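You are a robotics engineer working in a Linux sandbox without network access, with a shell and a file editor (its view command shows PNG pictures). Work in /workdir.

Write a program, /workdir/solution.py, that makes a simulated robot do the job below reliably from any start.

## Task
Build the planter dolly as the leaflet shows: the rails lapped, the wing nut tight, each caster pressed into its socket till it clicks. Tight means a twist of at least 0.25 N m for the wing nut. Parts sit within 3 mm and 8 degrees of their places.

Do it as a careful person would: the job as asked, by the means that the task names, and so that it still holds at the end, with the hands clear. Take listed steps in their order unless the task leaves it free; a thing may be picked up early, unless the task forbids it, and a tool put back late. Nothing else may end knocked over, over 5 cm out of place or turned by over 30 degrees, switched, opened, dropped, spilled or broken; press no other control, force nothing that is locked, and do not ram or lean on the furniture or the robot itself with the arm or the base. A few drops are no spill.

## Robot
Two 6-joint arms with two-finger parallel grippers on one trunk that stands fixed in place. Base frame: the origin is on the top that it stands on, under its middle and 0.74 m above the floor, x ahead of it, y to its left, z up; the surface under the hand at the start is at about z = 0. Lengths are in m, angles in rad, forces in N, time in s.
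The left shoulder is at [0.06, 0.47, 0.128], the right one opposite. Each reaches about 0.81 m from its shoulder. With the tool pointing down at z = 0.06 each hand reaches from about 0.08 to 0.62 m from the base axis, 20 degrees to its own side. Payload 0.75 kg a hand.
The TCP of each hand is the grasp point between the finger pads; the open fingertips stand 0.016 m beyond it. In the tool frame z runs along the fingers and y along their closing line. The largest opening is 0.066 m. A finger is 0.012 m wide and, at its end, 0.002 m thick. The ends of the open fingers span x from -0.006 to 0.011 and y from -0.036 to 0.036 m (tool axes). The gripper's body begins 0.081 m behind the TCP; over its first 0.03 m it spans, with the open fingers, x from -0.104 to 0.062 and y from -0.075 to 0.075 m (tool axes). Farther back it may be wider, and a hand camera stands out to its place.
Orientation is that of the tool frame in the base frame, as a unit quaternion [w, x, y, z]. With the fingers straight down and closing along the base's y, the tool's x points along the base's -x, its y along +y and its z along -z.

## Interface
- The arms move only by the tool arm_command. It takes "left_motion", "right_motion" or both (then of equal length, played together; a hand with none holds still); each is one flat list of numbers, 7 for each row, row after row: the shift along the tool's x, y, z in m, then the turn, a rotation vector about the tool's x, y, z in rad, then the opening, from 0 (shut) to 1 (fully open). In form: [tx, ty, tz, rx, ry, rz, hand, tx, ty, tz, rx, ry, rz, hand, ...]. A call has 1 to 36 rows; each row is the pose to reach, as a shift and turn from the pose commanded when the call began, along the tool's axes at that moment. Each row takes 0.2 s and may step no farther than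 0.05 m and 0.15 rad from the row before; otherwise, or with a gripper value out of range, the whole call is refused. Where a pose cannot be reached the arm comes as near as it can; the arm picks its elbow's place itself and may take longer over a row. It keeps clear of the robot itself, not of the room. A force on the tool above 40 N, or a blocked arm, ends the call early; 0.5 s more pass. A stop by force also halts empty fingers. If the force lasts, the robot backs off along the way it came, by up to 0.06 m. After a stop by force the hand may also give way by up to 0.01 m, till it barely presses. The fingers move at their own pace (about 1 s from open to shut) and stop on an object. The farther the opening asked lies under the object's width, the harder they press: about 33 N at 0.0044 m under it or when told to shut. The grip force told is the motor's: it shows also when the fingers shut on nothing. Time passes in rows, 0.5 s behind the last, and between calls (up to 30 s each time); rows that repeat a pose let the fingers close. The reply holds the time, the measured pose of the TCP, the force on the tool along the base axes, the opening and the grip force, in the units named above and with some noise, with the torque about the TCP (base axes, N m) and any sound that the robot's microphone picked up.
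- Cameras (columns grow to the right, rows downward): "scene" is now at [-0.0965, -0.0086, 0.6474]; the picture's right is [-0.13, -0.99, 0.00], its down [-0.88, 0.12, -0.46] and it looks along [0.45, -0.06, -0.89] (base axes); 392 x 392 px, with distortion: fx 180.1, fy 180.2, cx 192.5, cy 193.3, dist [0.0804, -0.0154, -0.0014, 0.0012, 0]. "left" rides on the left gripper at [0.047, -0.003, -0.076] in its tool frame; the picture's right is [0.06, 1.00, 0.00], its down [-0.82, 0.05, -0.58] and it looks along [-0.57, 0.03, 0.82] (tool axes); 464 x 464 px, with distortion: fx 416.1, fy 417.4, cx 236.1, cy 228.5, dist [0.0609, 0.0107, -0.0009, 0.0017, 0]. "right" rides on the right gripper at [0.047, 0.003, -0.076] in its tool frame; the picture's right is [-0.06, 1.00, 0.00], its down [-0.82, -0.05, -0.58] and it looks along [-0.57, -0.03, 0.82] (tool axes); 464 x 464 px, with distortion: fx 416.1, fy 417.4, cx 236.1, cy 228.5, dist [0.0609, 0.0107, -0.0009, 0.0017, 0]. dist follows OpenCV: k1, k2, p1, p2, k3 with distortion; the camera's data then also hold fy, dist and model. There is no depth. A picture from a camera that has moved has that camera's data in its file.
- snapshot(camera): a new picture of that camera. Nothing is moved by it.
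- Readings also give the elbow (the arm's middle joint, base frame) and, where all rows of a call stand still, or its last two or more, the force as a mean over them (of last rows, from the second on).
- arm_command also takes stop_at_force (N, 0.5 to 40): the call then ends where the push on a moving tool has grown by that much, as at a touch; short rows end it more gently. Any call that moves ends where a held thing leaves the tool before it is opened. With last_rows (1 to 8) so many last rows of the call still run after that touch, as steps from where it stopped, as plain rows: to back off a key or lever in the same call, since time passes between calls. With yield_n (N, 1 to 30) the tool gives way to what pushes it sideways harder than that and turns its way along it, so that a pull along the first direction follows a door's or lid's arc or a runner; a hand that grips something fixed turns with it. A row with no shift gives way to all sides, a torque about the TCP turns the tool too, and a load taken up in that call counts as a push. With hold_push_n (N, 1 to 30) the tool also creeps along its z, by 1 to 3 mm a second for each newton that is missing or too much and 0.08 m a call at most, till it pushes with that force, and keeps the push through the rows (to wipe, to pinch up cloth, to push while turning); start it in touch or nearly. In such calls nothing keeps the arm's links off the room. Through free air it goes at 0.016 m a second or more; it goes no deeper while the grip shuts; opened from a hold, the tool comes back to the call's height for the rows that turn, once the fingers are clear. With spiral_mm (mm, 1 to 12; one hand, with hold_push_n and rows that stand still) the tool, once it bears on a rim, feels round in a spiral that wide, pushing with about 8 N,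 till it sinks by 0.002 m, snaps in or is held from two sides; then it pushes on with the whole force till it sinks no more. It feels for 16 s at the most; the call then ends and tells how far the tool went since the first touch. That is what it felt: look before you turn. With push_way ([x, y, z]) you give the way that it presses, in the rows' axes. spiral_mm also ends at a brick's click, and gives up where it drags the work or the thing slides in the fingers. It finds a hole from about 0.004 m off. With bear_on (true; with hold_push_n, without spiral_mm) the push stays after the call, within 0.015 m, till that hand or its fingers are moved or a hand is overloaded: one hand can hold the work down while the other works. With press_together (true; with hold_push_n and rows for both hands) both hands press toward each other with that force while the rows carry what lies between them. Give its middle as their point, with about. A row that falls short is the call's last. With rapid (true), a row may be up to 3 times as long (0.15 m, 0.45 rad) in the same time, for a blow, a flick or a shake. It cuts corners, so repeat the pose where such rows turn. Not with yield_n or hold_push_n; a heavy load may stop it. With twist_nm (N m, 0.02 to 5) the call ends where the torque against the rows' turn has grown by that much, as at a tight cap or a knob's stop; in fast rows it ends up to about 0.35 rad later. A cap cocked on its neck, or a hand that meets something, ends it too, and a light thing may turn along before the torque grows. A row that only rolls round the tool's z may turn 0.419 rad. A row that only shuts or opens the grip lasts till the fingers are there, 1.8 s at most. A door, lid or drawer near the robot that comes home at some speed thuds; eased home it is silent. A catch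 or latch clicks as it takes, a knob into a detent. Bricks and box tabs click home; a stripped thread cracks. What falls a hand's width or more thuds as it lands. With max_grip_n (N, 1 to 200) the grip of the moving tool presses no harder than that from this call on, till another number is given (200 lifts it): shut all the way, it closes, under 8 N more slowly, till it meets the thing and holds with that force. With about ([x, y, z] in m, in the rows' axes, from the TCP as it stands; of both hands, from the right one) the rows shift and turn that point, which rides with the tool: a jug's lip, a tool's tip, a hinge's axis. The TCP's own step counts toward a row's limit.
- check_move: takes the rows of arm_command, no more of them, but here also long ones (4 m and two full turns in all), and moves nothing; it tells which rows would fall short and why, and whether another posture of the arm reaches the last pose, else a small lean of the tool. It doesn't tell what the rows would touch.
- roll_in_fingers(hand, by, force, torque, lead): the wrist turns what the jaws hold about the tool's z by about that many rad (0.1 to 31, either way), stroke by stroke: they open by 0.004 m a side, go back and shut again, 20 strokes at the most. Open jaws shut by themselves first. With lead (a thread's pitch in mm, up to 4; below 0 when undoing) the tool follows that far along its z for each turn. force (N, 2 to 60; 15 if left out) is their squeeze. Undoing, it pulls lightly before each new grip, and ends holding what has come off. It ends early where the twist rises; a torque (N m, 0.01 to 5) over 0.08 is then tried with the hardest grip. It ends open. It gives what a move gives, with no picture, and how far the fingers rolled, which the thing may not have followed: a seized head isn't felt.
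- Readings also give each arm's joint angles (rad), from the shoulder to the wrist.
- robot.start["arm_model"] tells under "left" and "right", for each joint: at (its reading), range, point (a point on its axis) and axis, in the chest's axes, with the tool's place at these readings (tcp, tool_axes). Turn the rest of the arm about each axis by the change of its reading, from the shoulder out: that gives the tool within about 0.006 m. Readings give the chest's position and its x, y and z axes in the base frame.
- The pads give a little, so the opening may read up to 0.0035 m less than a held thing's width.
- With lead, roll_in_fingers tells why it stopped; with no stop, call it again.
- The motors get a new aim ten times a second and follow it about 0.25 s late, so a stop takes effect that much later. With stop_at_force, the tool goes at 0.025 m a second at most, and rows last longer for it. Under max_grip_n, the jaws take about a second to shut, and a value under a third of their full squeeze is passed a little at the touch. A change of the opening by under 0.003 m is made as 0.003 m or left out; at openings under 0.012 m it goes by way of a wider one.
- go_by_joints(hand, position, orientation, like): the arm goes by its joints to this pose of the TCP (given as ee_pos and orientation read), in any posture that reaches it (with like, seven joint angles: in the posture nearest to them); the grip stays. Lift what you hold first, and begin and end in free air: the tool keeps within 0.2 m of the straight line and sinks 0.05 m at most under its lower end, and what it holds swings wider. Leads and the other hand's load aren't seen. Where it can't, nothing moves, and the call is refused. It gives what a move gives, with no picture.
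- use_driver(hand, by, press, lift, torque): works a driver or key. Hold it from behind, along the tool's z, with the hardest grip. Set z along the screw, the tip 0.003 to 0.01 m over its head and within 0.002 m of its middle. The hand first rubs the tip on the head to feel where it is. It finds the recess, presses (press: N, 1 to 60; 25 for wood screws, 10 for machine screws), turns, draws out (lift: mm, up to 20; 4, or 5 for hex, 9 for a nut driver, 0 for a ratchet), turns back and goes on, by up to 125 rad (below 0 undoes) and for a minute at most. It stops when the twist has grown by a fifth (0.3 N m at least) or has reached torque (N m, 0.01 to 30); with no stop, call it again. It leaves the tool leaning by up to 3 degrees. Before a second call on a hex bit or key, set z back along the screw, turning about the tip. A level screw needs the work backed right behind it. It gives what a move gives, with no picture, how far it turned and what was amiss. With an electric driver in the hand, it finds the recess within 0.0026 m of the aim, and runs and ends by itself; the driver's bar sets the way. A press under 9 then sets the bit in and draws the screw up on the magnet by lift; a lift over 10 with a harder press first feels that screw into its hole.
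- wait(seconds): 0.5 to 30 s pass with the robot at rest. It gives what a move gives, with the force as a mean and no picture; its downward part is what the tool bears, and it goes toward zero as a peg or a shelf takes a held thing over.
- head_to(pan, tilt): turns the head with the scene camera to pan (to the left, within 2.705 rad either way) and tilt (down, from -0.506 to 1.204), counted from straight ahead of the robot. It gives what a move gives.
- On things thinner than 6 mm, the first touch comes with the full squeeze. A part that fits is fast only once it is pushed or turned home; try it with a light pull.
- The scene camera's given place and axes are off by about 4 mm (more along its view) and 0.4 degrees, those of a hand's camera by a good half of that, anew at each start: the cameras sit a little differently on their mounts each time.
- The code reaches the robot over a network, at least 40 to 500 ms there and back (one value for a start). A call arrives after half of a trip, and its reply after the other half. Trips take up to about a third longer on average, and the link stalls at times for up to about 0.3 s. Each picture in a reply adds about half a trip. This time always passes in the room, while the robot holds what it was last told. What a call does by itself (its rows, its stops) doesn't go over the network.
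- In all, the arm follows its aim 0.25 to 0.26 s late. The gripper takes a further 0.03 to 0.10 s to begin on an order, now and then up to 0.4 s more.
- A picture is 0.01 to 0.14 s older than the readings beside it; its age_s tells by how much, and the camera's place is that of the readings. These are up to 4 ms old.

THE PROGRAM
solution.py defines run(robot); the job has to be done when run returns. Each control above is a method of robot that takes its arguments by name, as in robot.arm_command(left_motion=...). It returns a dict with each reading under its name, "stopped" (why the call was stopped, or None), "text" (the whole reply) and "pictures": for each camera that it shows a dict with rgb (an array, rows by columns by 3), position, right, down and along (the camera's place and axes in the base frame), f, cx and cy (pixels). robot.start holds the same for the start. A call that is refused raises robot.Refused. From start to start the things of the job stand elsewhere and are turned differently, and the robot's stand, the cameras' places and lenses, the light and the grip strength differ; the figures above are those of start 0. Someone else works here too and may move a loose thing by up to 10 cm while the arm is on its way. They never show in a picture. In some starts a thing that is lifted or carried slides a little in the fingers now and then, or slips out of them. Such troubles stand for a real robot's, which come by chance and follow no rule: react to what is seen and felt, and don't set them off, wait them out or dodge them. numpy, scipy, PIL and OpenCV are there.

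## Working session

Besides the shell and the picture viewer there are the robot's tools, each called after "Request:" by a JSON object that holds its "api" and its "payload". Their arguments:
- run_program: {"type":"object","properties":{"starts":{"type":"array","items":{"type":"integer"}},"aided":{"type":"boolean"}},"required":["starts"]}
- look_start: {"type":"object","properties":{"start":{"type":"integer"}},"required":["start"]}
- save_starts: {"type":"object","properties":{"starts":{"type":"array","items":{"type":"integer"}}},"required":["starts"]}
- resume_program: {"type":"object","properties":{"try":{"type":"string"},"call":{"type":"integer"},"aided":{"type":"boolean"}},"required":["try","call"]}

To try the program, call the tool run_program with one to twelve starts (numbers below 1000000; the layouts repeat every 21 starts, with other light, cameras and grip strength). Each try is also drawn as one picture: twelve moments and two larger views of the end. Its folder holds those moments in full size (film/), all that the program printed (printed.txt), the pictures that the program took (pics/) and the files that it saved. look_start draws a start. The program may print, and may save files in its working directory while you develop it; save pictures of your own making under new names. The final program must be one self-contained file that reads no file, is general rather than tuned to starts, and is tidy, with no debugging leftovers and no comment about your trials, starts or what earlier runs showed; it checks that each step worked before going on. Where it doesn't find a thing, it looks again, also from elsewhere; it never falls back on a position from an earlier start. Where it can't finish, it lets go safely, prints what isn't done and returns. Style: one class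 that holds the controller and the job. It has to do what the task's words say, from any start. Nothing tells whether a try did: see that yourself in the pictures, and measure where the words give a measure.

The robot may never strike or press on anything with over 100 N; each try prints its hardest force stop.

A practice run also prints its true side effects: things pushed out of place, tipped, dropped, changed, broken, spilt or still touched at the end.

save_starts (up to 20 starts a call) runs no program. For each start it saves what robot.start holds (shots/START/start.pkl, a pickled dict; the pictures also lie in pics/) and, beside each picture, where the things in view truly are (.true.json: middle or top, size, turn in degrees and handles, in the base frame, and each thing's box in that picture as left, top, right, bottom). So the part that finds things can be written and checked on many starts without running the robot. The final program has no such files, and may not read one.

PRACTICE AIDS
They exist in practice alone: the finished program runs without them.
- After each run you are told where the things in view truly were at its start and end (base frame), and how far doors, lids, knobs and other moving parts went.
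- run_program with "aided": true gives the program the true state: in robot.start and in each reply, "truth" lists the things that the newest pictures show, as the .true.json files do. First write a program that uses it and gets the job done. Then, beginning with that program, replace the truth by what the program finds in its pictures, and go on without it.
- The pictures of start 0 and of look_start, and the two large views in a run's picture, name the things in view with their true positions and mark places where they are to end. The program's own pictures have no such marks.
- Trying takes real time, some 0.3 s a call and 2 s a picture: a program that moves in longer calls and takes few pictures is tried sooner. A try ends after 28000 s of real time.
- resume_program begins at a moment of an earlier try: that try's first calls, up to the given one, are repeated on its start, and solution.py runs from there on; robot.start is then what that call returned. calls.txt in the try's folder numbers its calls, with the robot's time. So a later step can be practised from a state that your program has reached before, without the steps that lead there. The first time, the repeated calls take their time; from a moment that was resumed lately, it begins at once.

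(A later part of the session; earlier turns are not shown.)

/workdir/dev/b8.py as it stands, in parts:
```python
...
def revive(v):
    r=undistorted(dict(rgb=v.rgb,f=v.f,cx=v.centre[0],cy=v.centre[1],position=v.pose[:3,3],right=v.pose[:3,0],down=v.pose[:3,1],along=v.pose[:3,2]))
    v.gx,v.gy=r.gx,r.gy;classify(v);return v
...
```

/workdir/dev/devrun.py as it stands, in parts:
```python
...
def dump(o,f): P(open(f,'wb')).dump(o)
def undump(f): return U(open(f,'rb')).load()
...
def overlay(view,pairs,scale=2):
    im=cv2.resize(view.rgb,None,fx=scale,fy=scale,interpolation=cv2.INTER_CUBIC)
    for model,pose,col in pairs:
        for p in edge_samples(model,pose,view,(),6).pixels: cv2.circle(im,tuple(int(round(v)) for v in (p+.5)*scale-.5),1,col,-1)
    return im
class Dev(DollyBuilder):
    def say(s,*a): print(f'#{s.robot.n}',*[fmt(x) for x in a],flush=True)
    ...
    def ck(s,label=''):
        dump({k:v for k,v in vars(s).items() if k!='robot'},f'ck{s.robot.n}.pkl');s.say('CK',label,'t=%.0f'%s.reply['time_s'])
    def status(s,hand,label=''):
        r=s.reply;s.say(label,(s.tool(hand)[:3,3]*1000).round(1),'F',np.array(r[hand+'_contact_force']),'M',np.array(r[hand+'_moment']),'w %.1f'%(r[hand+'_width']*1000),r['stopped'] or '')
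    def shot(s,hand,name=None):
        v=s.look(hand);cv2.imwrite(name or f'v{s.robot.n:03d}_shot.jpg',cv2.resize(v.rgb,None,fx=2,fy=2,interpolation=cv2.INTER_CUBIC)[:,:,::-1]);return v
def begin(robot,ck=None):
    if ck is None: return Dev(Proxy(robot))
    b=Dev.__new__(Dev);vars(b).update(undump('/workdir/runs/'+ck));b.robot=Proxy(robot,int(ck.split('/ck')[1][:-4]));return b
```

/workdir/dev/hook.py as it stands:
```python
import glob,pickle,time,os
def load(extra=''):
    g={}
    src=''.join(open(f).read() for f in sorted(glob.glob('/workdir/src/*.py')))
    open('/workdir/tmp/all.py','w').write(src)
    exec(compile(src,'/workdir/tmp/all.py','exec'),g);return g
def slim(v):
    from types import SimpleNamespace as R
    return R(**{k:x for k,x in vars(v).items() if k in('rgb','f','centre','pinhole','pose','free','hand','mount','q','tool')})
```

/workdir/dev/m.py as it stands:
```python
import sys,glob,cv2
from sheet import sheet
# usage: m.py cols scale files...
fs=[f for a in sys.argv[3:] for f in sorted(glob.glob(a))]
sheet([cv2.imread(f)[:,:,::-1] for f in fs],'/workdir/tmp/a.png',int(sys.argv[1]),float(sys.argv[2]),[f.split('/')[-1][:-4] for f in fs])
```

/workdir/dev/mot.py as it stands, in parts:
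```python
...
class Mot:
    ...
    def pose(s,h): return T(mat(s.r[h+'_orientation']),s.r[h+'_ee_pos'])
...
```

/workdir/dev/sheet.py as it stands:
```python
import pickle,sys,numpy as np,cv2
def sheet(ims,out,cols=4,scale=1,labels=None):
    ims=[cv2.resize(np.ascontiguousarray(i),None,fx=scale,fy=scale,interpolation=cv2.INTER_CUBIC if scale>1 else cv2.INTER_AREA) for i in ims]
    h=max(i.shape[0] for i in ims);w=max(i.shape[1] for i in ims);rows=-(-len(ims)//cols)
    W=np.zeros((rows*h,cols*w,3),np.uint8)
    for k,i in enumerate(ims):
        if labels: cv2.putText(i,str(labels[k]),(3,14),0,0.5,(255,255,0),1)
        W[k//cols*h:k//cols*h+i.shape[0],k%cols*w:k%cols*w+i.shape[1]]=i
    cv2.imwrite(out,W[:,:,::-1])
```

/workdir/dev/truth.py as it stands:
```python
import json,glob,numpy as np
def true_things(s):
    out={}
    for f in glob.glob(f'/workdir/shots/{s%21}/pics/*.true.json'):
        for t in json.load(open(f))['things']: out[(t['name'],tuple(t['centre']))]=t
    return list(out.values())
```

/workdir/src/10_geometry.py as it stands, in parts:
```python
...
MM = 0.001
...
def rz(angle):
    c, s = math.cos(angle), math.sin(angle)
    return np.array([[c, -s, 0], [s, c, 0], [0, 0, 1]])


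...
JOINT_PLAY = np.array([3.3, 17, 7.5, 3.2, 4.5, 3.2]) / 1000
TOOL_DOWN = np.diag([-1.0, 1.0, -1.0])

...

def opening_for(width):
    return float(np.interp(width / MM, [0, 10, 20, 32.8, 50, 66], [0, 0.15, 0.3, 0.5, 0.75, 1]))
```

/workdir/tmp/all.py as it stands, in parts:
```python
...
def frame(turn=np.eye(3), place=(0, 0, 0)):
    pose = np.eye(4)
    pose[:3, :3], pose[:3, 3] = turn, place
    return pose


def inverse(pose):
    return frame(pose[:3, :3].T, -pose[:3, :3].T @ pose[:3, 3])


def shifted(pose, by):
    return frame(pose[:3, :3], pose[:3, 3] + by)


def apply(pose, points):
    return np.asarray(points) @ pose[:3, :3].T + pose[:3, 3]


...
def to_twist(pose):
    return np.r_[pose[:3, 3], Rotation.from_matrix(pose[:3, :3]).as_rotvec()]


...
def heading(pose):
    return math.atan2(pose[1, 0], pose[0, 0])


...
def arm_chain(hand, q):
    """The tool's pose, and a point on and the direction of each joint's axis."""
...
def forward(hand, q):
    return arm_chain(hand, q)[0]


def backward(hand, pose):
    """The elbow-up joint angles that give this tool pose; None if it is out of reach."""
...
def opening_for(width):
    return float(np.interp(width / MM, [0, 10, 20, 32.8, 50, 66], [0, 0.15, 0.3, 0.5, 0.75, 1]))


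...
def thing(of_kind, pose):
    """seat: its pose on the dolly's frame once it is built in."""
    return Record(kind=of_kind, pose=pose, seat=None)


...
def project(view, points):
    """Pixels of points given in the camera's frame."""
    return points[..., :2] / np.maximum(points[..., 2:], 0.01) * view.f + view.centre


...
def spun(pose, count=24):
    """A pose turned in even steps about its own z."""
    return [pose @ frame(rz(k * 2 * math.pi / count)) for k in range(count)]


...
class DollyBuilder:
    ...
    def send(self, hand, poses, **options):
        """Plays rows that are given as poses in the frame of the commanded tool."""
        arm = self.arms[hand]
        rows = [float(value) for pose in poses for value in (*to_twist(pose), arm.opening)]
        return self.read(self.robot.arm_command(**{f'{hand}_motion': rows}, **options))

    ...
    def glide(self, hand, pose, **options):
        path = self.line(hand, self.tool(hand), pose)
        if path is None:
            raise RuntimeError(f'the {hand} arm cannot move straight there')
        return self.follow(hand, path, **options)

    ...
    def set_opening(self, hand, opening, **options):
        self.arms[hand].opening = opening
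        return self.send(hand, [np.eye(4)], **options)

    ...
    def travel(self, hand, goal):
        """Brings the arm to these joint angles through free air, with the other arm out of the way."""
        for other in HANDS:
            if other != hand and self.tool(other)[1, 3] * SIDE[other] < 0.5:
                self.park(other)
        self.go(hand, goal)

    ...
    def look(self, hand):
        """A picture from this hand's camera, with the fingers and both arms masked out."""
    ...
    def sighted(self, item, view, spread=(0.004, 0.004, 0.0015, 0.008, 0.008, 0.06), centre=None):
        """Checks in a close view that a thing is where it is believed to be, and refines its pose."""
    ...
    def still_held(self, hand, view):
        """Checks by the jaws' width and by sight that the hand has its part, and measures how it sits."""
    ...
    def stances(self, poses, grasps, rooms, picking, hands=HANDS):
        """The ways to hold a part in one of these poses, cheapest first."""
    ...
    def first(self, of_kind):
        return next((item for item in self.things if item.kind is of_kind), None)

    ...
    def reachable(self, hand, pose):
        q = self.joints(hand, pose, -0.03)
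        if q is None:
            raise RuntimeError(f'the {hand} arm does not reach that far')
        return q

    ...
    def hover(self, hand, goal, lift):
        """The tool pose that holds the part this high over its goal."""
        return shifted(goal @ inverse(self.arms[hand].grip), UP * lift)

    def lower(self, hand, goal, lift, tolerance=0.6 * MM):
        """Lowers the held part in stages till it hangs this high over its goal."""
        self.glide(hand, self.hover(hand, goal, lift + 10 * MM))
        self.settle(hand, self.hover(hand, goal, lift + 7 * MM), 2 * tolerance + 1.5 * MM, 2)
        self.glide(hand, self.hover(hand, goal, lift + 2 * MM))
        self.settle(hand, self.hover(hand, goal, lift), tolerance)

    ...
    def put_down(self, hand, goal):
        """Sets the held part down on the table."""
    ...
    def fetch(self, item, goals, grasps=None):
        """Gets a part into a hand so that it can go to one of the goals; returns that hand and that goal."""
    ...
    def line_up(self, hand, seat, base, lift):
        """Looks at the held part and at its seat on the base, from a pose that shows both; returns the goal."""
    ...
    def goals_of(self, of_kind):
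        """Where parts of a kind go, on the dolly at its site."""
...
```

View /workdir/tmp/a.png

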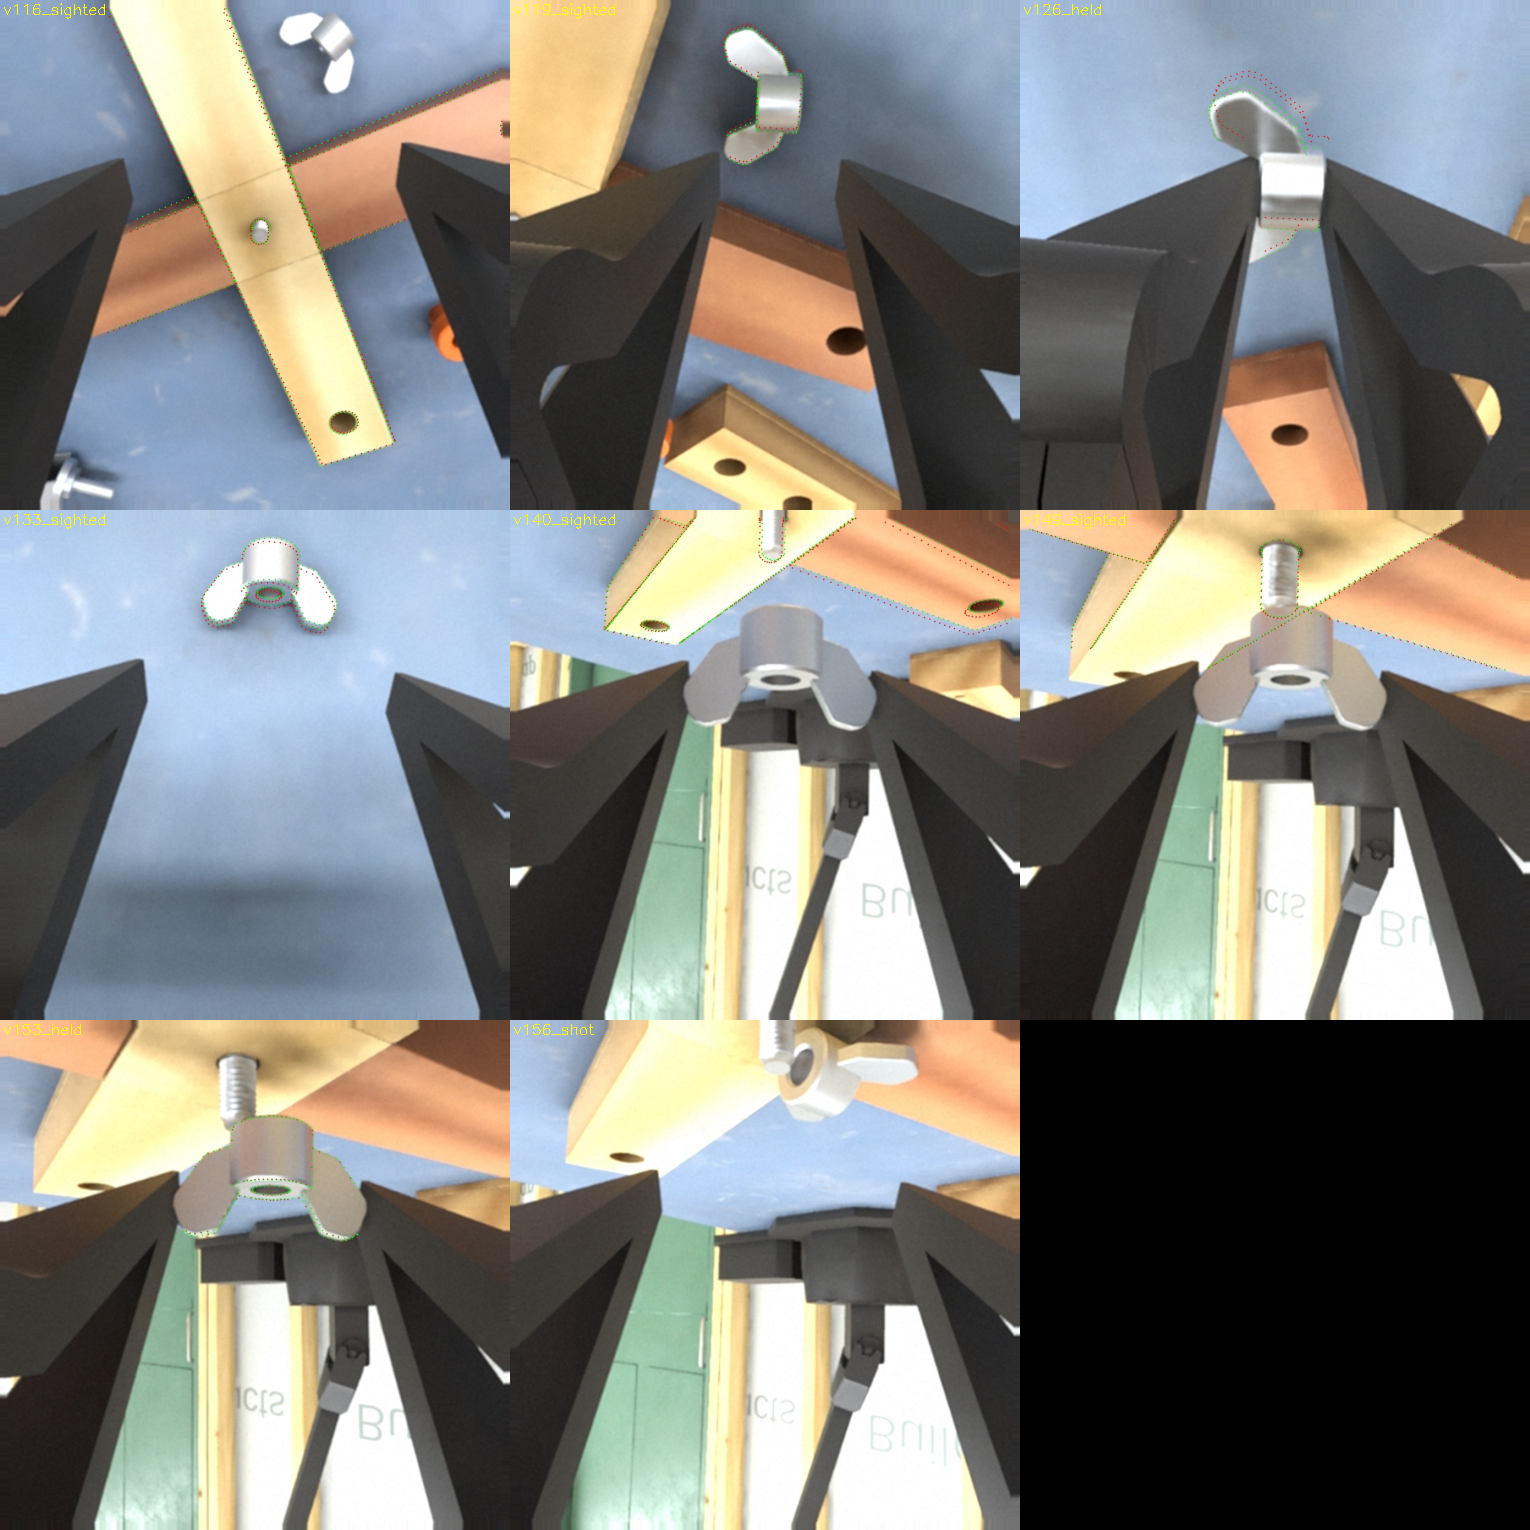

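```bash
cd /workdir; cat > solution.py <<'E'
import sys; sys.path.insert(0,'/workdir/dev')
from devrun import *
def run(robot):
    b=begin(robot,'011_start0/ck47.pkl');log=[]
    for hand,xy,R in (('left',(0.45,0.42),TOOL_DOWN),('left',(0.45,0.22),rx(-35*DEG)@rz(90*DEG)@TOOL_DOWN),('right',(0.48,-0.08),rx(35*DEG)@ry(-20*DEG)@TOOL_DOWN)):
        arm=b.arms[hand];arm.opening=0
        p=frame(R,np.r_[xy,0]-R[:,2]*0.016)
        b.travel(hand,b.reachable(hand,shifted(p,UP*0.03)));b.glide(hand,shifted(p,UP*0.008))
        cmd=forward(hand,arm.q+sag(hand,arm.q)+arm.play);L=[]
        for d in [(0,0,-5)]*8+[(6,0,0),(-12,0,0),(6,6,0),(0,-12,0),(0,6,0)]+[(0,0,5)]*9:
            row=frame(place=cmd[:3,:3].T@np.array(d)*MM)
            r=b.send(hand,[row]*5);cmd=cmd@row
            L.append((cmd,arm.q.copy(),np.r_[r[hand+'_contact_force'],r[hand+'_moment']],r['stopped']))
            if r['stopped']: print(r['text'][:300]);break
        log.append((hand,L));arm.play=np.zeros(6)
    dump(log,'log.pkl')
E
```

```text
(no output)
```

Request:
{"api": "resume_program", "payload": {"try": "runs/011_start0", "call": 47}}

```text
start 0: the program ran to its end; ended at 162 s after 26 calls; force stops 3, the hardest at 46 N; side effects: none; picture: runs/017_start0/film.png
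truly, at the start (base frame, m): bolt rail middle [0.341, -0.106, 0.02], turned 89.0 degrees; cross rail middle [0.108, 0.145, 0.013], turned -89.0 degrees; caster socket middle [0.491, 0.0, 0.016], turned -178.0 degrees; caster socket middle [0.212, 0.246, 0.016], turned 173.0 degrees; caster socket middle [0.377, 0.341, 0.016], turned -5.0 degrees; caster socket middle [0.29, 0.005, 0.016], turned -105.0 degrees; wing nut middle [0.145, -0.063, 0.009], turned 42.0 degrees; stem caster middle [0.445, -0.238, 0.013], turned 138.0 degrees; stem caster middle [0.255, -0.09, 0.013], turned -168.0 degrees; stem caster middle [0.402, -0.243, 0.013], turned -20.0 degrees; stem caster middle [0.401, -0.59, 0.013], turned 159.0 degrees; socket block middle [0.28, 0.125, 0.013], turned -90.0 degrees; caster block middle [0.337, -0.4, 0.018], turned -67.0 degrees; caster block middle [0.215, -0.415, 0.018], turned -90.0 degrees; leaflet middle [0.648, -0.276, 0.133], turned -85.0 degrees
truly, at the end (base frame, m): bolt rail middle [0.341, -0.106, 0.02], turned 89.0 degrees; cross rail middle [0.108, 0.145, 0.013], turned -89.0 degrees; caster socket middle [0.491, 0.0, 0.016], turned -178.0 degrees; caster socket middle [0.212, 0.246, 0.016], turned 173.0 degrees; caster socket middle [0.377, 0.341, 0.016], turned -5.0 degrees; caster socket middle [0.29, 0.005, 0.016], turned -105.0 degrees; wing nut middle [0.145, -0.063, 0.009], turned 42.0 degrees; stem caster middle [0.445, -0.238, 0.013], turned 138.0 degrees; stem caster middle [0.255, -0.09, 0.013], turned -168.0 degrees; stem caster middle [0.402, -0.243, 0.013], turned -20.0 degrees; stem caster middle [0.401, -0.59, 0.013], turned 159.0 degrees; leaflet middle [0.648, -0.276, 0.133], turned -85.0 degrees; socket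 block middle [0.28, 0.125, 0.013], turned -90.0 degrees; caster block middle [0.337, -0.4, 0.018], turned -67.0 degrees; caster block middle [0.215, -0.415, 0.018], turned -90.0 degrees
time_s: 124.6
left_ee_pos: [0.4533, 0.417, 0.0166]
left_orientation: [0.016, -0.026, 0.999, 0.02]
left_contact_force: [-2.7, 1.1, 1.8]
left_mean force: [-10.38, 0.52, 40.2]
left_moment: [-0.01, -0.05, 0.0]
left_width: 0.0004
left_grip_force: 0.8
left_joint angles: [0.155, 0.319, 0.0, 1.888, -0.056, 
time_s: 137.6
left_ee_pos: [0.4451, 0.2268, 0.0094]
left_orientation: [0.21, 0.692, -0.663, 0.195]
left_contact_force: [-3.3, -0.2, 0.3]
left_moment: [0.06, -0.19, 0.02]
left_width: 0.0
left_grip_force: 0.1
left_joint angles: [0.333, 0.445, 0.0, 1.843, 0.791, 0.826, 1.403]
left_elbow: [0.233, 0.4101
time_s: 161.5
left_ee_pos: [0.2752, 0.6228, 0.2404]
left_orientation: [0.0, -0.344, 0.938, 0.033]
left_contact_force: [-1.0, -0.2, -0.7]
left_mean force: [2.75, 1.54, 0.0]
left_moment: [0.05, -0.13, 0.01]
left_width: 0.0
left_grip_force: 0.1
left_joint angles: [-0.567, -0.325, 0.0, 1.868, -0.066, 1.
```

```bash
cd /workdir; cat > dev/c2.py <<'E'
from devrun import *
log=undump('runs/017_start0/log.pkl')
for hand,L in log:
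    print(hand)
    for cmd,q,w,st in L:
        tool,P,A=arm_chain(hand,q);J=np.c_[np.cross(A,tool[:3,3]-P),A]
        d=(backward(hand,cmd)-q-sag(hand,q))*1000
        print((tool[:3,3]*1000).round(1),'F',w[:3],'dq',d.round(1),'tau',-(J@w).round(2),st)
E
python3 dev/c2.py; grep -A22 '^#5[4-5] ' runs/017_start0/replies.txt | cut -c1-300 | tail -24
```

```text
left
[453.  417.9  18. ] F [1.6 0.8 3.5] dq [ 0.4 14.1 11.  -2.6 -7.1 -4.6] tau [-0.39  1.29  1.14 -0.25  0.03 -0.02] None
[453.4 417.9  15.9] F [-0.6  0.1 18. ] dq [  0.1  20.4  12.8  -2.  -12.1  -5.8] tau [-0.01  6.67  3.76 -0.11 -0.49 -0.02] None
[453.3 417.9  15.9] F [-2.2  0.2 24. ] dq [  0.   32.3  14.2  -1.4 -22.4  -6.9] tau [ 0.04  8.61  4.37 -0.13 -1.04 -0.03] None
[453.2 417.9  15.8] F [-5.1  0.  32.8] dq [ -0.1  46.7  10.9  -0.7 -25.5  -8. ] tau [ 0.26 11.59  5.29 -0.03 -1.71 -0.03] None
[453.3 417.   16.6] F [-2.7  1.1  1.8] dq [  2.1  59.1  14.9  -0.1 -39.9  -5.8] tau [-0.29  0.45 -0.58 -0.1  -0.51  0.  ] stopped in row 3 (left hand): the force on the tool passed its limit at 46 N (the readings are from after the stop); the commanded pose is now the measured one
left
[445.3 226.6   9.6] F [0.7 2.2 7.9] dq [-3.2 17.4  8.6 -5.1 -8.4  5.4] tau [-0.94  3.39  1.93  0.36 -0.12 -0.  ] None
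[445.2 226.6   9.4] F [-2.   4.4 13.6] dq [ -5.   28.3   7.3  -3.8 -15.6   5.8] tau [-1.06  5.4   2.1   0.43 -0.85  0.01] None
[445.1 226.7   9.3] F [-7.6  8.7 22.4] dq [ -6.4  40.3   5.1  -4.1 -21.3   6.3] tau [-1.31  8.41  1.86  0.45 -2.12  0.04] None
[445.1 226.7   9.2] F [-16.2  15.   29.9] dq [ -6.9  51.2   6.3 -10.7 -30.   11.1] tau [-1.64 10.48  0.06 -0.04 -3.77  0.04] None
[445.1 226.8   9.4] F [-3.3 -0.2  0.3] dq [ -8.6  61.3   9.7 -17.9 -43.7  18.5] tau [ 0.86 -0.07 -0.87 -0.13 -0.48 -0.09] stopped in row 2 (left hand): the force on the tool passed its limit at 42 N (the readings are from after the stop); the commanded pose is now the measured one
right
[476.3 -82.   18.2] F [ 0.7 -1.3  6.8] dq [  2.9  16.8   7.8   5.8  -2.5 -10.1] tau [ 0.65  3.61  2.15 -0.15  0.36 -0.01] None
[477.  -81.5  18.1] F [-3.2 -4.8 11.1] dq [ 4.1 25.2  8.8  4.4 -6.4 -6. ] tau [ 0.51  5.48  1.94 -0.11 -0.03  0.04] None
[477.6 -80.7  18.1] F [-6.1 -7.3 14.1] dq [  3.6  33.8  10.9  17.7  -9.6 -20.9] tau [ 0.4   6.69  1.67 -0.11 -0.36  0.02] None
[478.6 -80.1  17.9] F [-6.8 -9.5 17.2] dq [  4.7  41.7  11.6  14.8 -11.5 -16.6] tau [ 1.02  8.24  2.14 -0.12 -0.26  0.02] None
[479.4 -79.3  17.4] F [-11.9 -11.8  21.4] dq [  5.2  49.4  10.3  -0.  -10.2  -2.2] tau [-0.06 10.    1.81 -0.18 -0.93  0.  ] None
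[480.1 -78.4  17.2] F [-13.1 -14.7  26. ] dq [  5.1  57.6  11.    3.  -11.8  -9.7] tau [ 0.66 12.31  2.54 -0.21 -0.8  -0.01] None
[481.  -77.8  17.1] F [-16.2 -17.2  27.5] dq [  5.   66.5  10.5   6.9 -11.3 -13.3] tau [ 0.42 12.77  1.79 -0.13 -1.2   0.03] None
[482.  -77.4  17.4] F [ 0.1 -0.3 -0.3] dq [  6.1  76.1  11.7  21.7 -15.1 -27.8] tau [ 0.19 -0.14 -0.1   0.05  0.09  0.03] stopped in row 5 (right hand): the force on the tool passed its limit at 40 N (the readings are from after the stop); the commanded pose is now the measured one
--
#55 arm_command [5] {}
time_s: 124.6
left_ee_pos: [0.4533, 0.417, 0.0166]
left_orientation: [0.016, -0.026, 0.999, 0.02]
left_contact_force: [-2.7, 1.1, 1.8]
left_mean force: [-10.38, 0.52, 40.2]
left_moment: [-0.01, -0.05, 0.0]
left_width: 0.0004
left_grip_force: 0.8
left_joint angles: [0.155, 0.319, 0.0, 1.888, -0.056, 0.911, 0.241]
left_elbow: [0.2094, 0.4471, 0.394]
right_ee_pos: [0.2855, -0.6219, 0.2411]
right_orientation: [0.012, 0.308, 0.951, -0.015]
right_contact_force: [-1.1, -0.5, -0.3]
right_mean force: [4.08, -1.32, 0.89]
right_moment: [-0.08, -0.21, 0.03]
right_width: 0.066
right_grip_force: 0.0
right_joint angles: [-0.576, -0.307, 0.0, 1.85, -0.023, 1.569, 0.047]
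right_elbow: [0.0309, -0.451, 0.432]
left joints allow a turn about the tool's z of: [3.316, -2.793]
chest position: [0.0, -0.0001, 0.1281]
chest axes: [[1.0, -0.0001, 0.0001], [0.0001, 1.0, 0.0001], [-0.0001, -0.0001, 1.0]]
```

```bash
cd /workdir; cat > solution.py <<'E'
import sys; sys.path.insert(0,'/workdir/dev')
from devrun import *
def run(robot):
    b=begin(robot,'016_start0/ck148.pkl');hand='left';arm=b.arms[hand]
    base=b.first(FRAME);nut=arm.held
    now=b.tool(hand)@arm.grip
    spots=[frame(rz(heading(now)),apply(t,(0.07,0,RAIL_TOP))) for t in spun(base.pose,4)]
    rooms=b.rooms([nut])
    w=b.stances(spots,[arm.grasp],rooms,False,[hand]);print([(x.cost,x.pose[:3,3]) for x in w])
    b.put_down(hand,w[0].pose);b.ck('stood')
    hand,goal=b.fetch(nut,b.goals_of(NUT),NUT_TURNING);arm=b.arms[hand]
    print(hand,arm.q)
    goal=b.line_up(hand,inverse(base.pose)@goal,base,0.0)
    def st(l): b.status(hand,l);b.say('   off',to_twist(inverse(goal)@b.tool(hand)@arm.grip))
    b.lower(hand,goal,0.004);st('over');b.ck('over')
    v=b.look(hand);b.still_held(hand,v);b.sighted(base,v)
    print(arm.q,arm.grip[:3,3]*1000)
    for k in range(3):
        b.send(hand,[np.eye(4)]*5,hold_push_n=3);st(k)
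    b.still_held(hand,b.look(hand));st('seen');b.ck('on')
E
```

```text
(no output)
```

Request:
{"api": "resume_program", "payload": {"try": "runs/016_start0", "call": 148}}

```text
start 0: the program ran to its end; ended at 333 s after 29 calls; force stops 0; side effects: dol nut is still touched; picture: runs/018_start0/film.png
truly, at the start (base frame, m): bolt rail middle [0.341, -0.106, 0.02], turned 89.0 degrees; cross rail middle [0.108, 0.145, 0.013], turned -89.0 degrees; caster socket middle [0.491, 0.0, 0.016], turned -178.0 degrees; caster socket middle [0.212, 0.246, 0.016], turned 173.0 degrees; caster socket middle [0.377, 0.341, 0.016], turned -5.0 degrees; caster socket middle [0.29, 0.005, 0.016], turned -105.0 degrees; wing nut middle [0.145, -0.063, 0.009], turned 42.0 degrees; stem caster middle [0.445, -0.238, 0.013], turned 138.0 degrees; stem caster middle [0.255, -0.09, 0.013], turned -168.0 degrees; stem caster middle [0.402, -0.243, 0.013], turned -20.0 degrees; stem caster middle [0.401, -0.59, 0.013], turned 159.0 degrees; socket block middle [0.28, 0.125, 0.013], turned -90.0 degrees; caster block middle [0.337, -0.4, 0.018], turned -67.0 degrees; caster block middle [0.215, -0.415, 0.018], turned -90.0 degrees; leaflet middle [0.648, -0.276, 0.133], turned -85.0 degrees
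truly, at the end (base frame, m): bolt rail middle [0.226, -0.094, 0.02], turned 110.0 degrees; cross rail middle [0.225, -0.094, 0.013], turned -160.0 degrees; caster socket middle [0.491, 0.0, 0.016], turned -178.0 degrees; caster socket middle [0.212, 0.246, 0.016], turned 173.0 degrees; caster socket middle [0.377, 0.341, 0.016], turned -5.0 degrees; caster socket middle [0.29, 0.005, 0.016], turned -105.0 degrees; wing nut middle [0.226, -0.094, 0.045], turned -41.0 degrees; stem caster middle [0.406, 0.155, 0.013], turned 150.0 degrees; socket block middle [0.28, 0.125, 0.013], turned -90.0 degrees; caster block middle [0.215, -0.415, 0.018], turned -90.0 degrees; caster block middle [0.337, -0.4, 0.018], turned -67.0 degrees
[(np.float64(1.586912729330351), array([ 0.2 , -0.03,  0.03])), (np.float64(1.6720394543077406), array([ 0.16, -0.12,  0.03])), (np.float64(1.7657655193640176), array([ 0.29, -0.08,  0.03]))]
#150 held wing nut score 0.50 seen 158 [[-0.  -0.   0.1] mm [ 0.2  0.3 -0. ] deg]
#152 down left [[0.5 0.3 2.8] mm [ 0.1 -0.4 -0.1] deg]
#154 CK stood t=300
#157 sighted wing nut score 0.55 seen 102 0.980 [[ 1.7 -2.5  0.8] mm [ 0.  -0.1 -0.9] deg]
#164 shut right [[ 0.5 -1.5 -1.4] mm [ 0.2  0.2 -0.1] deg]
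right [ 1.27  0.46  1.53 -0.02  1.11 -1.12]
#166 held wing nut score 0.47 seen 131 [[ 0.8 -0.4 -0.2] mm [-0.3 -1.9 -0.2] deg]
#166 sighted lapped rails score 0.63 seen 193 0.994 [[-1.  -1.2 -1.4] mm [-0.1  0.1 -0.1] deg]
#172 over [ 218.1 -100.6   64.5] F [-2.4 -6.9  0. ] M [-0.03  0.03  0.  ] w 16.0 
#172    off [[ 0.2 -0.1  4.6] mm [ 0.1 -0.1 -0.1] deg]
#172 CK over t=328
#173 held wing nut score 0.49 seen 131 [[ 0.2  0.1 -0.3] mm [-0.1  0.  -0.2] deg]
#173 sighted lapped rails score 0.60 seen 167 0.999 [[-0.3  0.  -0.8] mm [0.  0.3 0.2] deg]
[ 1.2   0.28  1.76 -0.06  1.08 -1.18] [ 0.09 -0.3  19.83]
#174 0 [219.8 -98.9  60.4] F [-1.9 -3.7  3.5] M [-0.19  0.05 -0.02] w 16.0 
#174    off [[0.5 2.3 0.9] mm [ 0.  -0.1  0.1] deg]
#175 1 [220.8 -97.8  56.6] F [ 0.4 -0.6  3.2] M [-0.18  0.02  0.03] w 16.0 
#175    off [[ 0.5  3.9 -2.9] mm [ 0.3 -0.  -0. ] deg]
#176 2 [220.6 -97.8  55.3] F [-0.3 -0.1  7.9] M [-0.04  0.02 -0.04] w 16.0 
#176    off [[ 0.3  3.7 -4.2] mm [ 0.2 -0.  -0. ] deg]
#177 held wing nut score 0.52 seen 132 [[ 0.3  0.  -0.2] mm [ 0.  -2.1 -0.1] deg]
#177 seen [220.6 -97.8  55.3] F [-0.3 -0.1  7.9] M [-0.04  0.02 -0.04] w 16.0 
#177    off [[ 0.2  3.7 -4. ] mm [0.2 2.  0.1] deg]
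#177 CK on t=333
```

```bash
cd /workdir; cat > solution.py <<'E'
import sys; sys.path.insert(0,'/workdir/dev')
from devrun import *
def run(robot):
    b=begin(robot,'018_start0/ck177.pkl');hand='right';arm=b.arms[hand]
    base=b.first(FRAME);nut=arm.held
    def tr():
        b.robot.snapshot(camera='right');print([ (t['name'],t['centre'],t['yaw'],{k:v for k,v in t.items() if k not in('name','centre','yaw','size','box','tilt','foot_top_z')}) for t in b.robot.truth if t['name'] in('wing nut','cross rail')])
    for k in range(16):
        b.send(hand,[frame(rz(math.pi*i/9)) for i in range(1,10)],hold_push_n=4,twist_nm=0.15);b.status(hand,k);print(arm.q)
        if k%3==0 or b.reply['stopped']: tr()
        if b.reply['stopped']: print(b.reply['text']);break
        b.ck()
        b.set_opening(hand,opening_for(0.054))
        b.send(hand,[frame(rz(-math.pi*i/8)) for i in range(1,9)])
        b.set_opening(hand,0)
    b.shot(hand);b.ck()
E
```

```text
(no output)
```

Request:
{"api": "resume_program", "payload": {"try": "runs/018_start0", "call": 177, "aided": true}}

```text
start 0: the program ran to its end; ended at 362 s after 16 calls; force stops 0; side effects: dol upper is still touched; dol nut is still touched; picture: runs/019_start0/film.png
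truly, at the start (base frame, m): bolt rail middle [0.341, -0.106, 0.02], turned 89.0 degrees; cross rail middle [0.108, 0.145, 0.013], turned -89.0 degrees; caster socket middle [0.491, 0.0, 0.016], turned -178.0 degrees; caster socket middle [0.212, 0.246, 0.016], turned 173.0 degrees; caster socket middle [0.377, 0.341, 0.016], turned -5.0 degrees; caster socket middle [0.29, 0.005, 0.016], turned -105.0 degrees; wing nut middle [0.145, -0.063, 0.009], turned 42.0 degrees; stem caster middle [0.445, -0.238, 0.013], turned 138.0 degrees; stem caster middle [0.255, -0.09, 0.013], turned -168.0 degrees; stem caster middle [0.402, -0.243, 0.013], turned -20.0 degrees; stem caster middle [0.401, -0.59, 0.013], turned 159.0 degrees; socket block middle [0.28, 0.125, 0.013], turned -90.0 degrees; caster block middle [0.337, -0.4, 0.018], turned -67.0 degrees; caster block middle [0.215, -0.415, 0.018], turned -90.0 degrees; leaflet middle [0.648, -0.276, 0.133], turned -85.0 degrees
truly, at the end (base frame, m): bolt rail middle [0.227, -0.095, 0.02], turned 110.0 degrees; cross rail middle [0.227, -0.095, 0.013], turned -162.0 degrees; caster socket middle [0.491, 0.0, 0.016], turned -178.0 degrees; caster socket middle [0.212, 0.246, 0.016], turned 173.0 degrees; caster socket middle [0.377, 0.341, 0.016], turned -5.0 degrees; caster socket middle [0.29, 0.005, 0.016], turned -105.0 degrees; wing nut middle [0.227, -0.094, 0.043], turned 33.0 degrees; stem caster middle [0.445, -0.238, 0.013], turned 138.0 degrees; stem caster middle [0.406, 0.155, 0.013], turned 150.0 degrees; socket block middle [0.28, 0.125, 0.013], turned -90.0 degrees; caster block middle [0.215, -0.415, 0.018], turned -90.0 degrees; caster block middle [0.337, -0.4, 0.018], turned -67.0 degrees
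#178 0 [219.1 -96.8  54.4] F [-0.1  0.5  3.1] M [-0.11  0.21  0.02] w 16.0 
[ 1.2   0.3   1.77 -0.05  1.04  1.94]
[('cross rail', [0.226, -0.094, 0.013], -160.0, {}), ('wing nut', [0.226, -0.094, 0.044], 140.0, {})]
#179 CK  t=336
#183 1 [219.6 -97.6  50.7] F [-1.3 -0.8 14.7] M [-0.45  0.21  0.02] w 16.0 
[ 1.2   0.3   1.78 -0.06  1.03  1.95]
#183 CK  t=345
#187 2 [220.  -97.9  45.1] F [ 0.5 -0.2  7.2] M [-0.34  0.1   0.02] w 16.0 
[ 1.2   0.31  1.78 -0.06  1.01  1.94]
#187 CK  t=353
#191 3 [218.  -99.1  43.4] F [-0.5 -1.1 -1.6] M [ 0.22  0.   -0.03] w 16.0 stopped in row 7 (right hand): the torque grew by the amount asked; the commanded pose is now the measured one
[ 1.2   0.31  1.79 -0.05  1.01  0.74]
[('cross rail', [0.227, -0.095, 0.013], -162.0, {}), ('wing nut', [0.227, -0.094, 0.043], 33.0, {})]
time_s: 361.2
left_ee_pos: [0.2704, 0.6266, 0.2389]
left_orientation: [0.004, -0.341, 0.939, 0.03]
left_contact_force: [0.0, -0.1, -0.4]
left_moment: [0.06, -0.16, 0.01]
left_width: 0.0528
left_grip_force: 0.1
left_joint angles: [-0.595, -0.333, 0.0, 1.88, -0.058, 1.574, 0.099]
left_elbow: [0.0249, 0.4461, 0.431]
right_ee_pos: [0.2181, -0.0879, 0.0435]
right_orientation: [0.027, -0.239, 0.971, -0.002]
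right_contact_force: [-0.5, -1.1, -1.6]
right_moment: [0.22, 0.0, -0.03]
right_width: 0.016
right_grip_force: 32.6
right_joint angles: [1.201, 0.314, 0.0, 1.787, -0.054, 1.014, 0.745]
right_elbow: [0.114, -0.331, 0.3951]
right joints allow a turn about the tool's z of: [2.269, -3.665]
chest position: [0.0, -0.0001, 0.1281]
chest axes: [[1.0, 0.0, 0.0], [0.0, 1.0, 0.0], [0.0, 0.0, 1.0]]
head pan, tilt: [-0.134, 1.094]
stopped in row 7 (right hand): the torque grew by the amount asked; the commanded pose is now the measured one
#193 CK  t=361
```

```bash
cd /workdir; python3 - <<'E'
import sys;sys.path.insert(0,'dev');from ed import sub
sub('10_geometry.py',("TOOL_DOWN = np.diag","JOINT_STIFFNESS = np.array([200, 200, 200, 60, 60, 60])\nTOOL_DOWN = np.diag"),
("def opening_for(",'''def bearing(hand, q, force):
    """The step of the command, in the tool frame, that makes a blocked tool press straight down with this force."""
    tool, points, axes = arm_chain(hand, q)
    lever = np.cross(axes, tool[:3, 3] - points)[:, 2]
    return inverse(tool) @ forward(hand, q - force * lever / JOINT_STIFFNESS)


def opening_for('''))
E
cat > solution.py <<'E'
import sys; sys.path.insert(0,'/workdir/dev')
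from devrun import *
def run(robot):
    b=begin(robot,'018_start0/ck172.pkl');hand='right';arm=b.arms[hand]
    base=b.first(FRAME);nut=arm.held
    goal=frame(rz(heading(b.tool(hand)@arm.grip)),apply(base.pose,(0,0,BOLT_TOP)))
    def st(l): b.status(hand,l);b.say('   off',to_twist(inverse(goal)@b.tool(hand)@arm.grip))
    def tr():
        b.robot.snapshot(camera='right');print([ (t['name'],t['centre'],t['yaw']) for t in b.robot.truth if t['name'] in('wing nut','cross rail')])
    for z in (-2,-5,-8):
        b.glide(hand,b.hover(hand,goal,z*MM),stride=0.003);st(z)
    tr();b.ck()
    for k in range(20):
        push=bearing(hand,arm.q,10)
        b.send(hand,[push]*3);b.status(hand,'push')
        b.send(hand,[frame(rz(math.pi*i/12),(0,0,0.6*MM*i/12)) for i in range(1,13)],twist_nm=0.12);b.status(hand,k)
        if k%4==0 or b.reply['stopped']: tr()
        if b.reply['stopped']: print(arm.q,b.reply['stopped']);break
        b.send(hand,[frame(rz(-math.pi))@inverse(push)@frame(rz(math.pi))])
        b.set_opening(hand,opening_for(0.054))
        b.send(hand,[frame(rz(-math.pi*i/8)) for i in range(1,9)])
        b.set_opening(hand,0)
        if k>8: b.ck()
    b.shot(hand);b.ck()
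E
```

```text
(no output)
```

Request:
{"api": "resume_program", "payload": {"try": "runs/018_start0", "call": 172, "aided": true}}

```text
start 0: the program ran to its end; ended at 351 s after 15 calls; force stops 0; side effects: dol lower is still touched; picture: runs/020_start0/film.png
truly, at the start (base frame, m): bolt rail middle [0.341, -0.106, 0.02], turned 89.0 degrees; cross rail middle [0.108, 0.145, 0.013], turned -89.0 degrees; caster socket middle [0.491, 0.0, 0.016], turned -178.0 degrees; caster socket middle [0.212, 0.246, 0.016], turned 173.0 degrees; caster socket middle [0.377, 0.341, 0.016], turned -5.0 degrees; caster socket middle [0.29, 0.005, 0.016], turned -105.0 degrees; wing nut middle [0.145, -0.063, 0.009], turned 42.0 degrees; stem caster middle [0.445, -0.238, 0.013], turned 138.0 degrees; stem caster middle [0.255, -0.09, 0.013], turned -168.0 degrees; stem caster middle [0.402, -0.243, 0.013], turned -20.0 degrees; stem caster middle [0.401, -0.59, 0.013], turned 159.0 degrees; socket block middle [0.28, 0.125, 0.013], turned -90.0 degrees; caster block middle [0.337, -0.4, 0.018], turned -67.0 degrees; caster block middle [0.215, -0.415, 0.018], turned -90.0 degrees; leaflet middle [0.648, -0.276, 0.133], turned -85.0 degrees
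truly, at the end (base frame, m): bolt rail middle [0.221, -0.127, 0.02], turned 117.0 degrees; cross rail middle [0.221, -0.127, 0.013], turned -153.0 degrees; caster socket middle [0.491, 0.0, 0.016], turned -178.0 degrees; caster socket middle [0.212, 0.246, 0.016], turned 173.0 degrees; caster socket middle [0.377, 0.341, 0.016], turned -5.0 degrees; caster socket middle [0.29, 0.005, 0.016], turned -105.0 degrees; wing nut middle [0.217, -0.145, 0.035], turned -165.0 degrees; stem caster middle [0.445, -0.238, 0.013], turned 138.0 degrees; stem caster middle [0.406, 0.155, 0.013], turned 150.0 degrees; stem caster middle [0.402, -0.243, 0.013], turned -20.0 degrees; socket block middle [0.28, 0.125, 0.013], turned -90.0 degrees; caster block middle [0.215, -0.415, 0.018], turned -90.0 degrees; caster block middle [0.337, -0.4, 0.018], turned -67.0 degrees; leaflet middle [0.648, -0.276, 0.133], turned -85.0 degrees
#173 -2 [217.5 -98.6  61.9] F [-1.7 -0.3 17.3] M [-0.44  0.08 -0.03] w 16.0 
#173    off [[-2.5 -0.9  1.9] mm [0.  0.2 0.3] deg]
#174 -5 [218.6 -96.7  60.2] F [-3.4  0.1 18. ] M [-0.41  0.21 -0.07] w 16.0 
#174    off [[-3.1  1.5  0.2] mm [0.7 0.6 0.1] deg]
#175 -8 [218.8 -96.2  56.6] F [-4.3  2.4 21.1] M [-0.34  0.3  -0.1 ] w 16.4 
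#175    off [[-3.2  2.2 -3.4] mm [ 1.3  0.7 -0.2] deg]
[('cross rail', [0.226, -0.096, 0.013], -160.0), ('wing nut', [0.222, -0.091, 0.049], -42.0)]
#176 CK  t=332
#177 push [219.5 -97.6  50.3] F [-1.8  6.2 24.2] M [-0.11  0.18 -0.04] w 16.0 
#178 0 [220.3 -98.9  47.4] F [-0.3  6.8 18.1] M [-0.18  0.05  0.02] w 16.4 
[('cross rail', [0.226, -0.096, 0.013], -160.0), ('wing nut', [0.231, -0.1, 0.046], 145.0)]
#184 push [ 224.6 -103.2   42.5] F [ 1.3  4.7 21.3] M [-0.23  0.18 -0.03] w 0.0 
#185 1 [ 222.8 -107.7   43.1] F [0.4 1.7 0.9] M [-0.07  0.09 -0.04] w 0.0 stopped in row 12 (right hand): the torque grew by the amount asked; the commanded pose is now the measured one
[('cross rail', [0.221, -0.127, 0.013], -153.0), ('wing nut', [0.217, -0.145, 0.035], -165.0)]
[ 1.19  0.31  1.8  -0.06  1.03  1.87] stopped in row 12 (right hand): the torque grew by the amount asked; the commanded pose is now the measured one
#187 CK  t=351
```

```bash
cd /workdir; python3 dev/m.py 3 0.56 'runs/018_start0/v157*.jpg' 'runs/018_start0/v166*.jpg'  'runs/018_start0/v17*.jpg'
```

```text
(no output)
```

View /workdir/tmp/a.png

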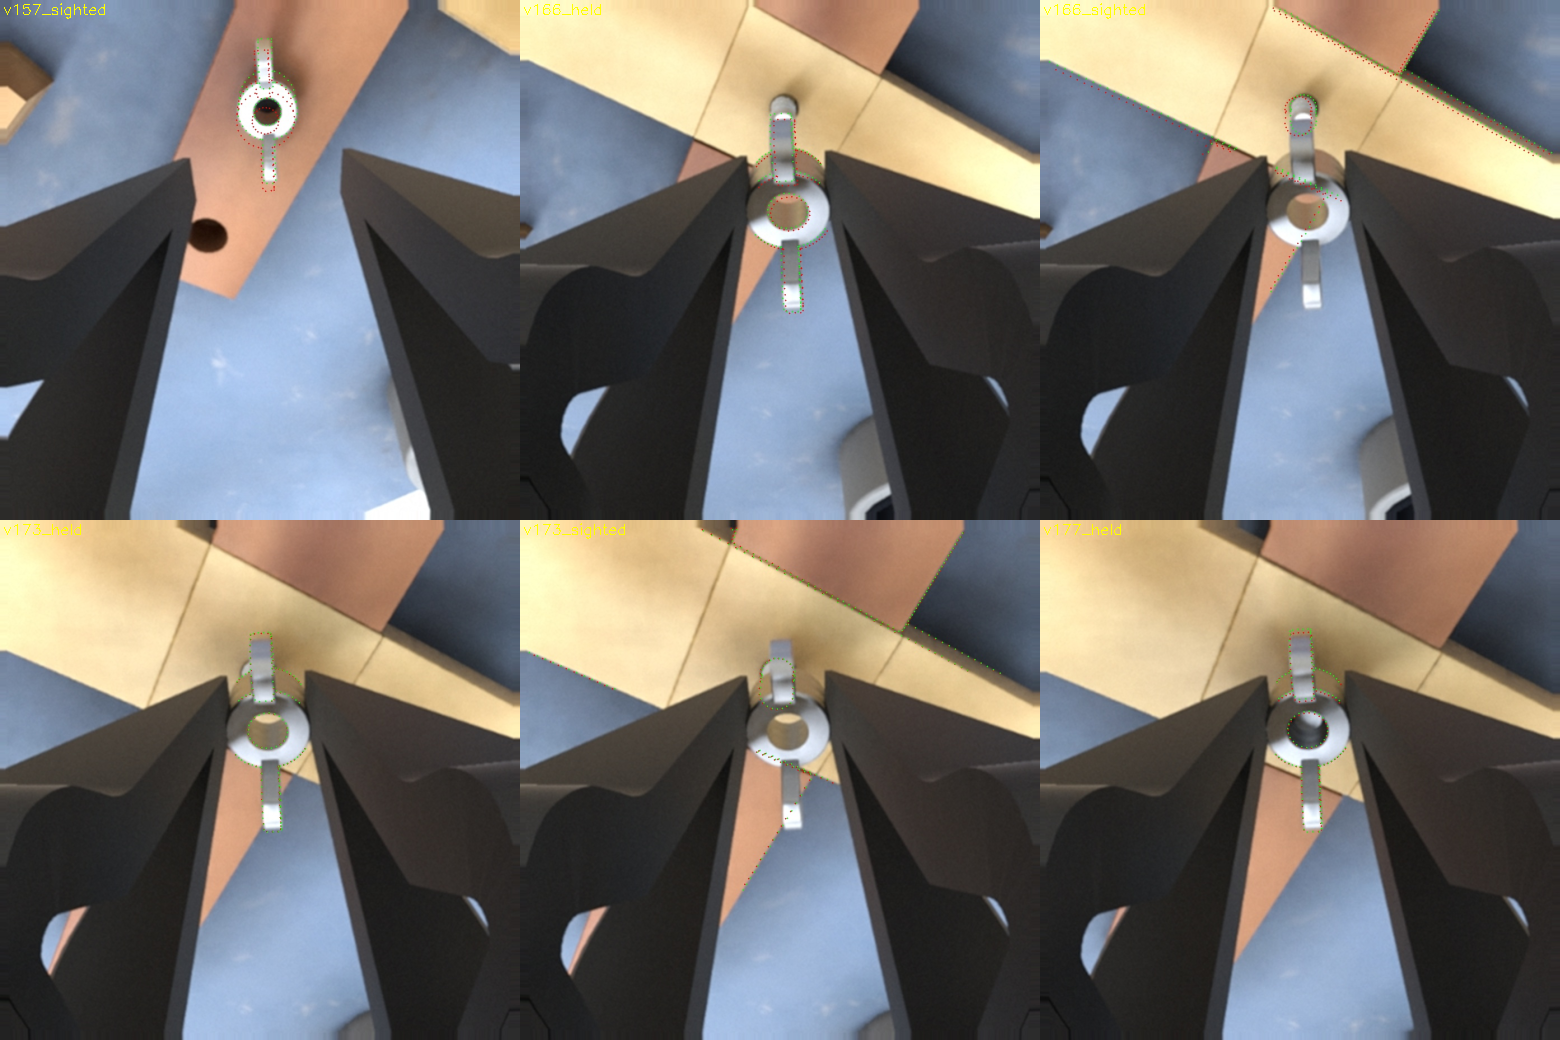

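```bash
cd /workdir; cat > dev/c3.py <<'E'
from devrun import *
from b8 import revive
from sheet import sheet
def get(f):
    v,kind,before,pose,others,w=undump(f);return revive(v),kind,before,pose,others,w
def zoom(v,pairs,c,r=60,s=5):
    im=overlay(v,pairs,s);x,y=(project(v,apply(inverse(v.pose),c))*s).astype(int);r*=s
    return np.pad(im,((r,r),(r,r),(0,0)))[y:y+2*r,x:x+2*r]
if __name__=='__main__':
    ims=[]
    for f in ('016_start0/v116','016_start0/v140','016_start0/v149','018_start0/v166','018_start0/v173'):
        v,k,b,p,o,w=get(f'runs/{f}_sighted.pkl');print(f,to_twist(p)*[1e3,1e3,1e3,57.3,57.3,57.3])
        ims.append(zoom(v,[(k.shape,p,(0,255,0))],apply(p,(0,0,0.03)),50))
    v,k,b,pn,o,w=get('runs/018_start0/v177_held.pkl')
    f=fit(FRAME.shape,p,[v],frame(place=p[:3,3]),(.004,.004,.004,.004,.004,.02),[thing(NUT,pn)],(16,12,8,6,4,3,3));print('177',to_twist(f.pose)*[1e3,1e3,1e3,57.3,57.3,57.3],f.score,pn[:3,3]*1000)
    ims.append(zoom(v,[(FRAME.shape,f.pose,(0,255,0))],apply(p,(0,0,0.03)),50))
    sheet(ims,'tmp/a.png',3)
E
python3 dev/c3.py
```

```text
016_start0/v116 [219.91 -99.57   1.15  -0.61   0.54 109.19]
016_start0/v140 [221.62 -98.29   1.24   0.08   0.12 109.39]
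016_start0/v149 [220.94 -98.93   0.66   0.42   0.18 109.24]
018_start0/v166 [220.6  -99.57  -0.14   0.08   0.27 109.29]
018_start0/v173 [220.15 -99.53  -0.94   0.38   0.47 109.53]
177 [219.94 -98.    -0.4    0.11   0.52 109.44] 0.6062501844208157 [220.8  -98.75  35.58]
```

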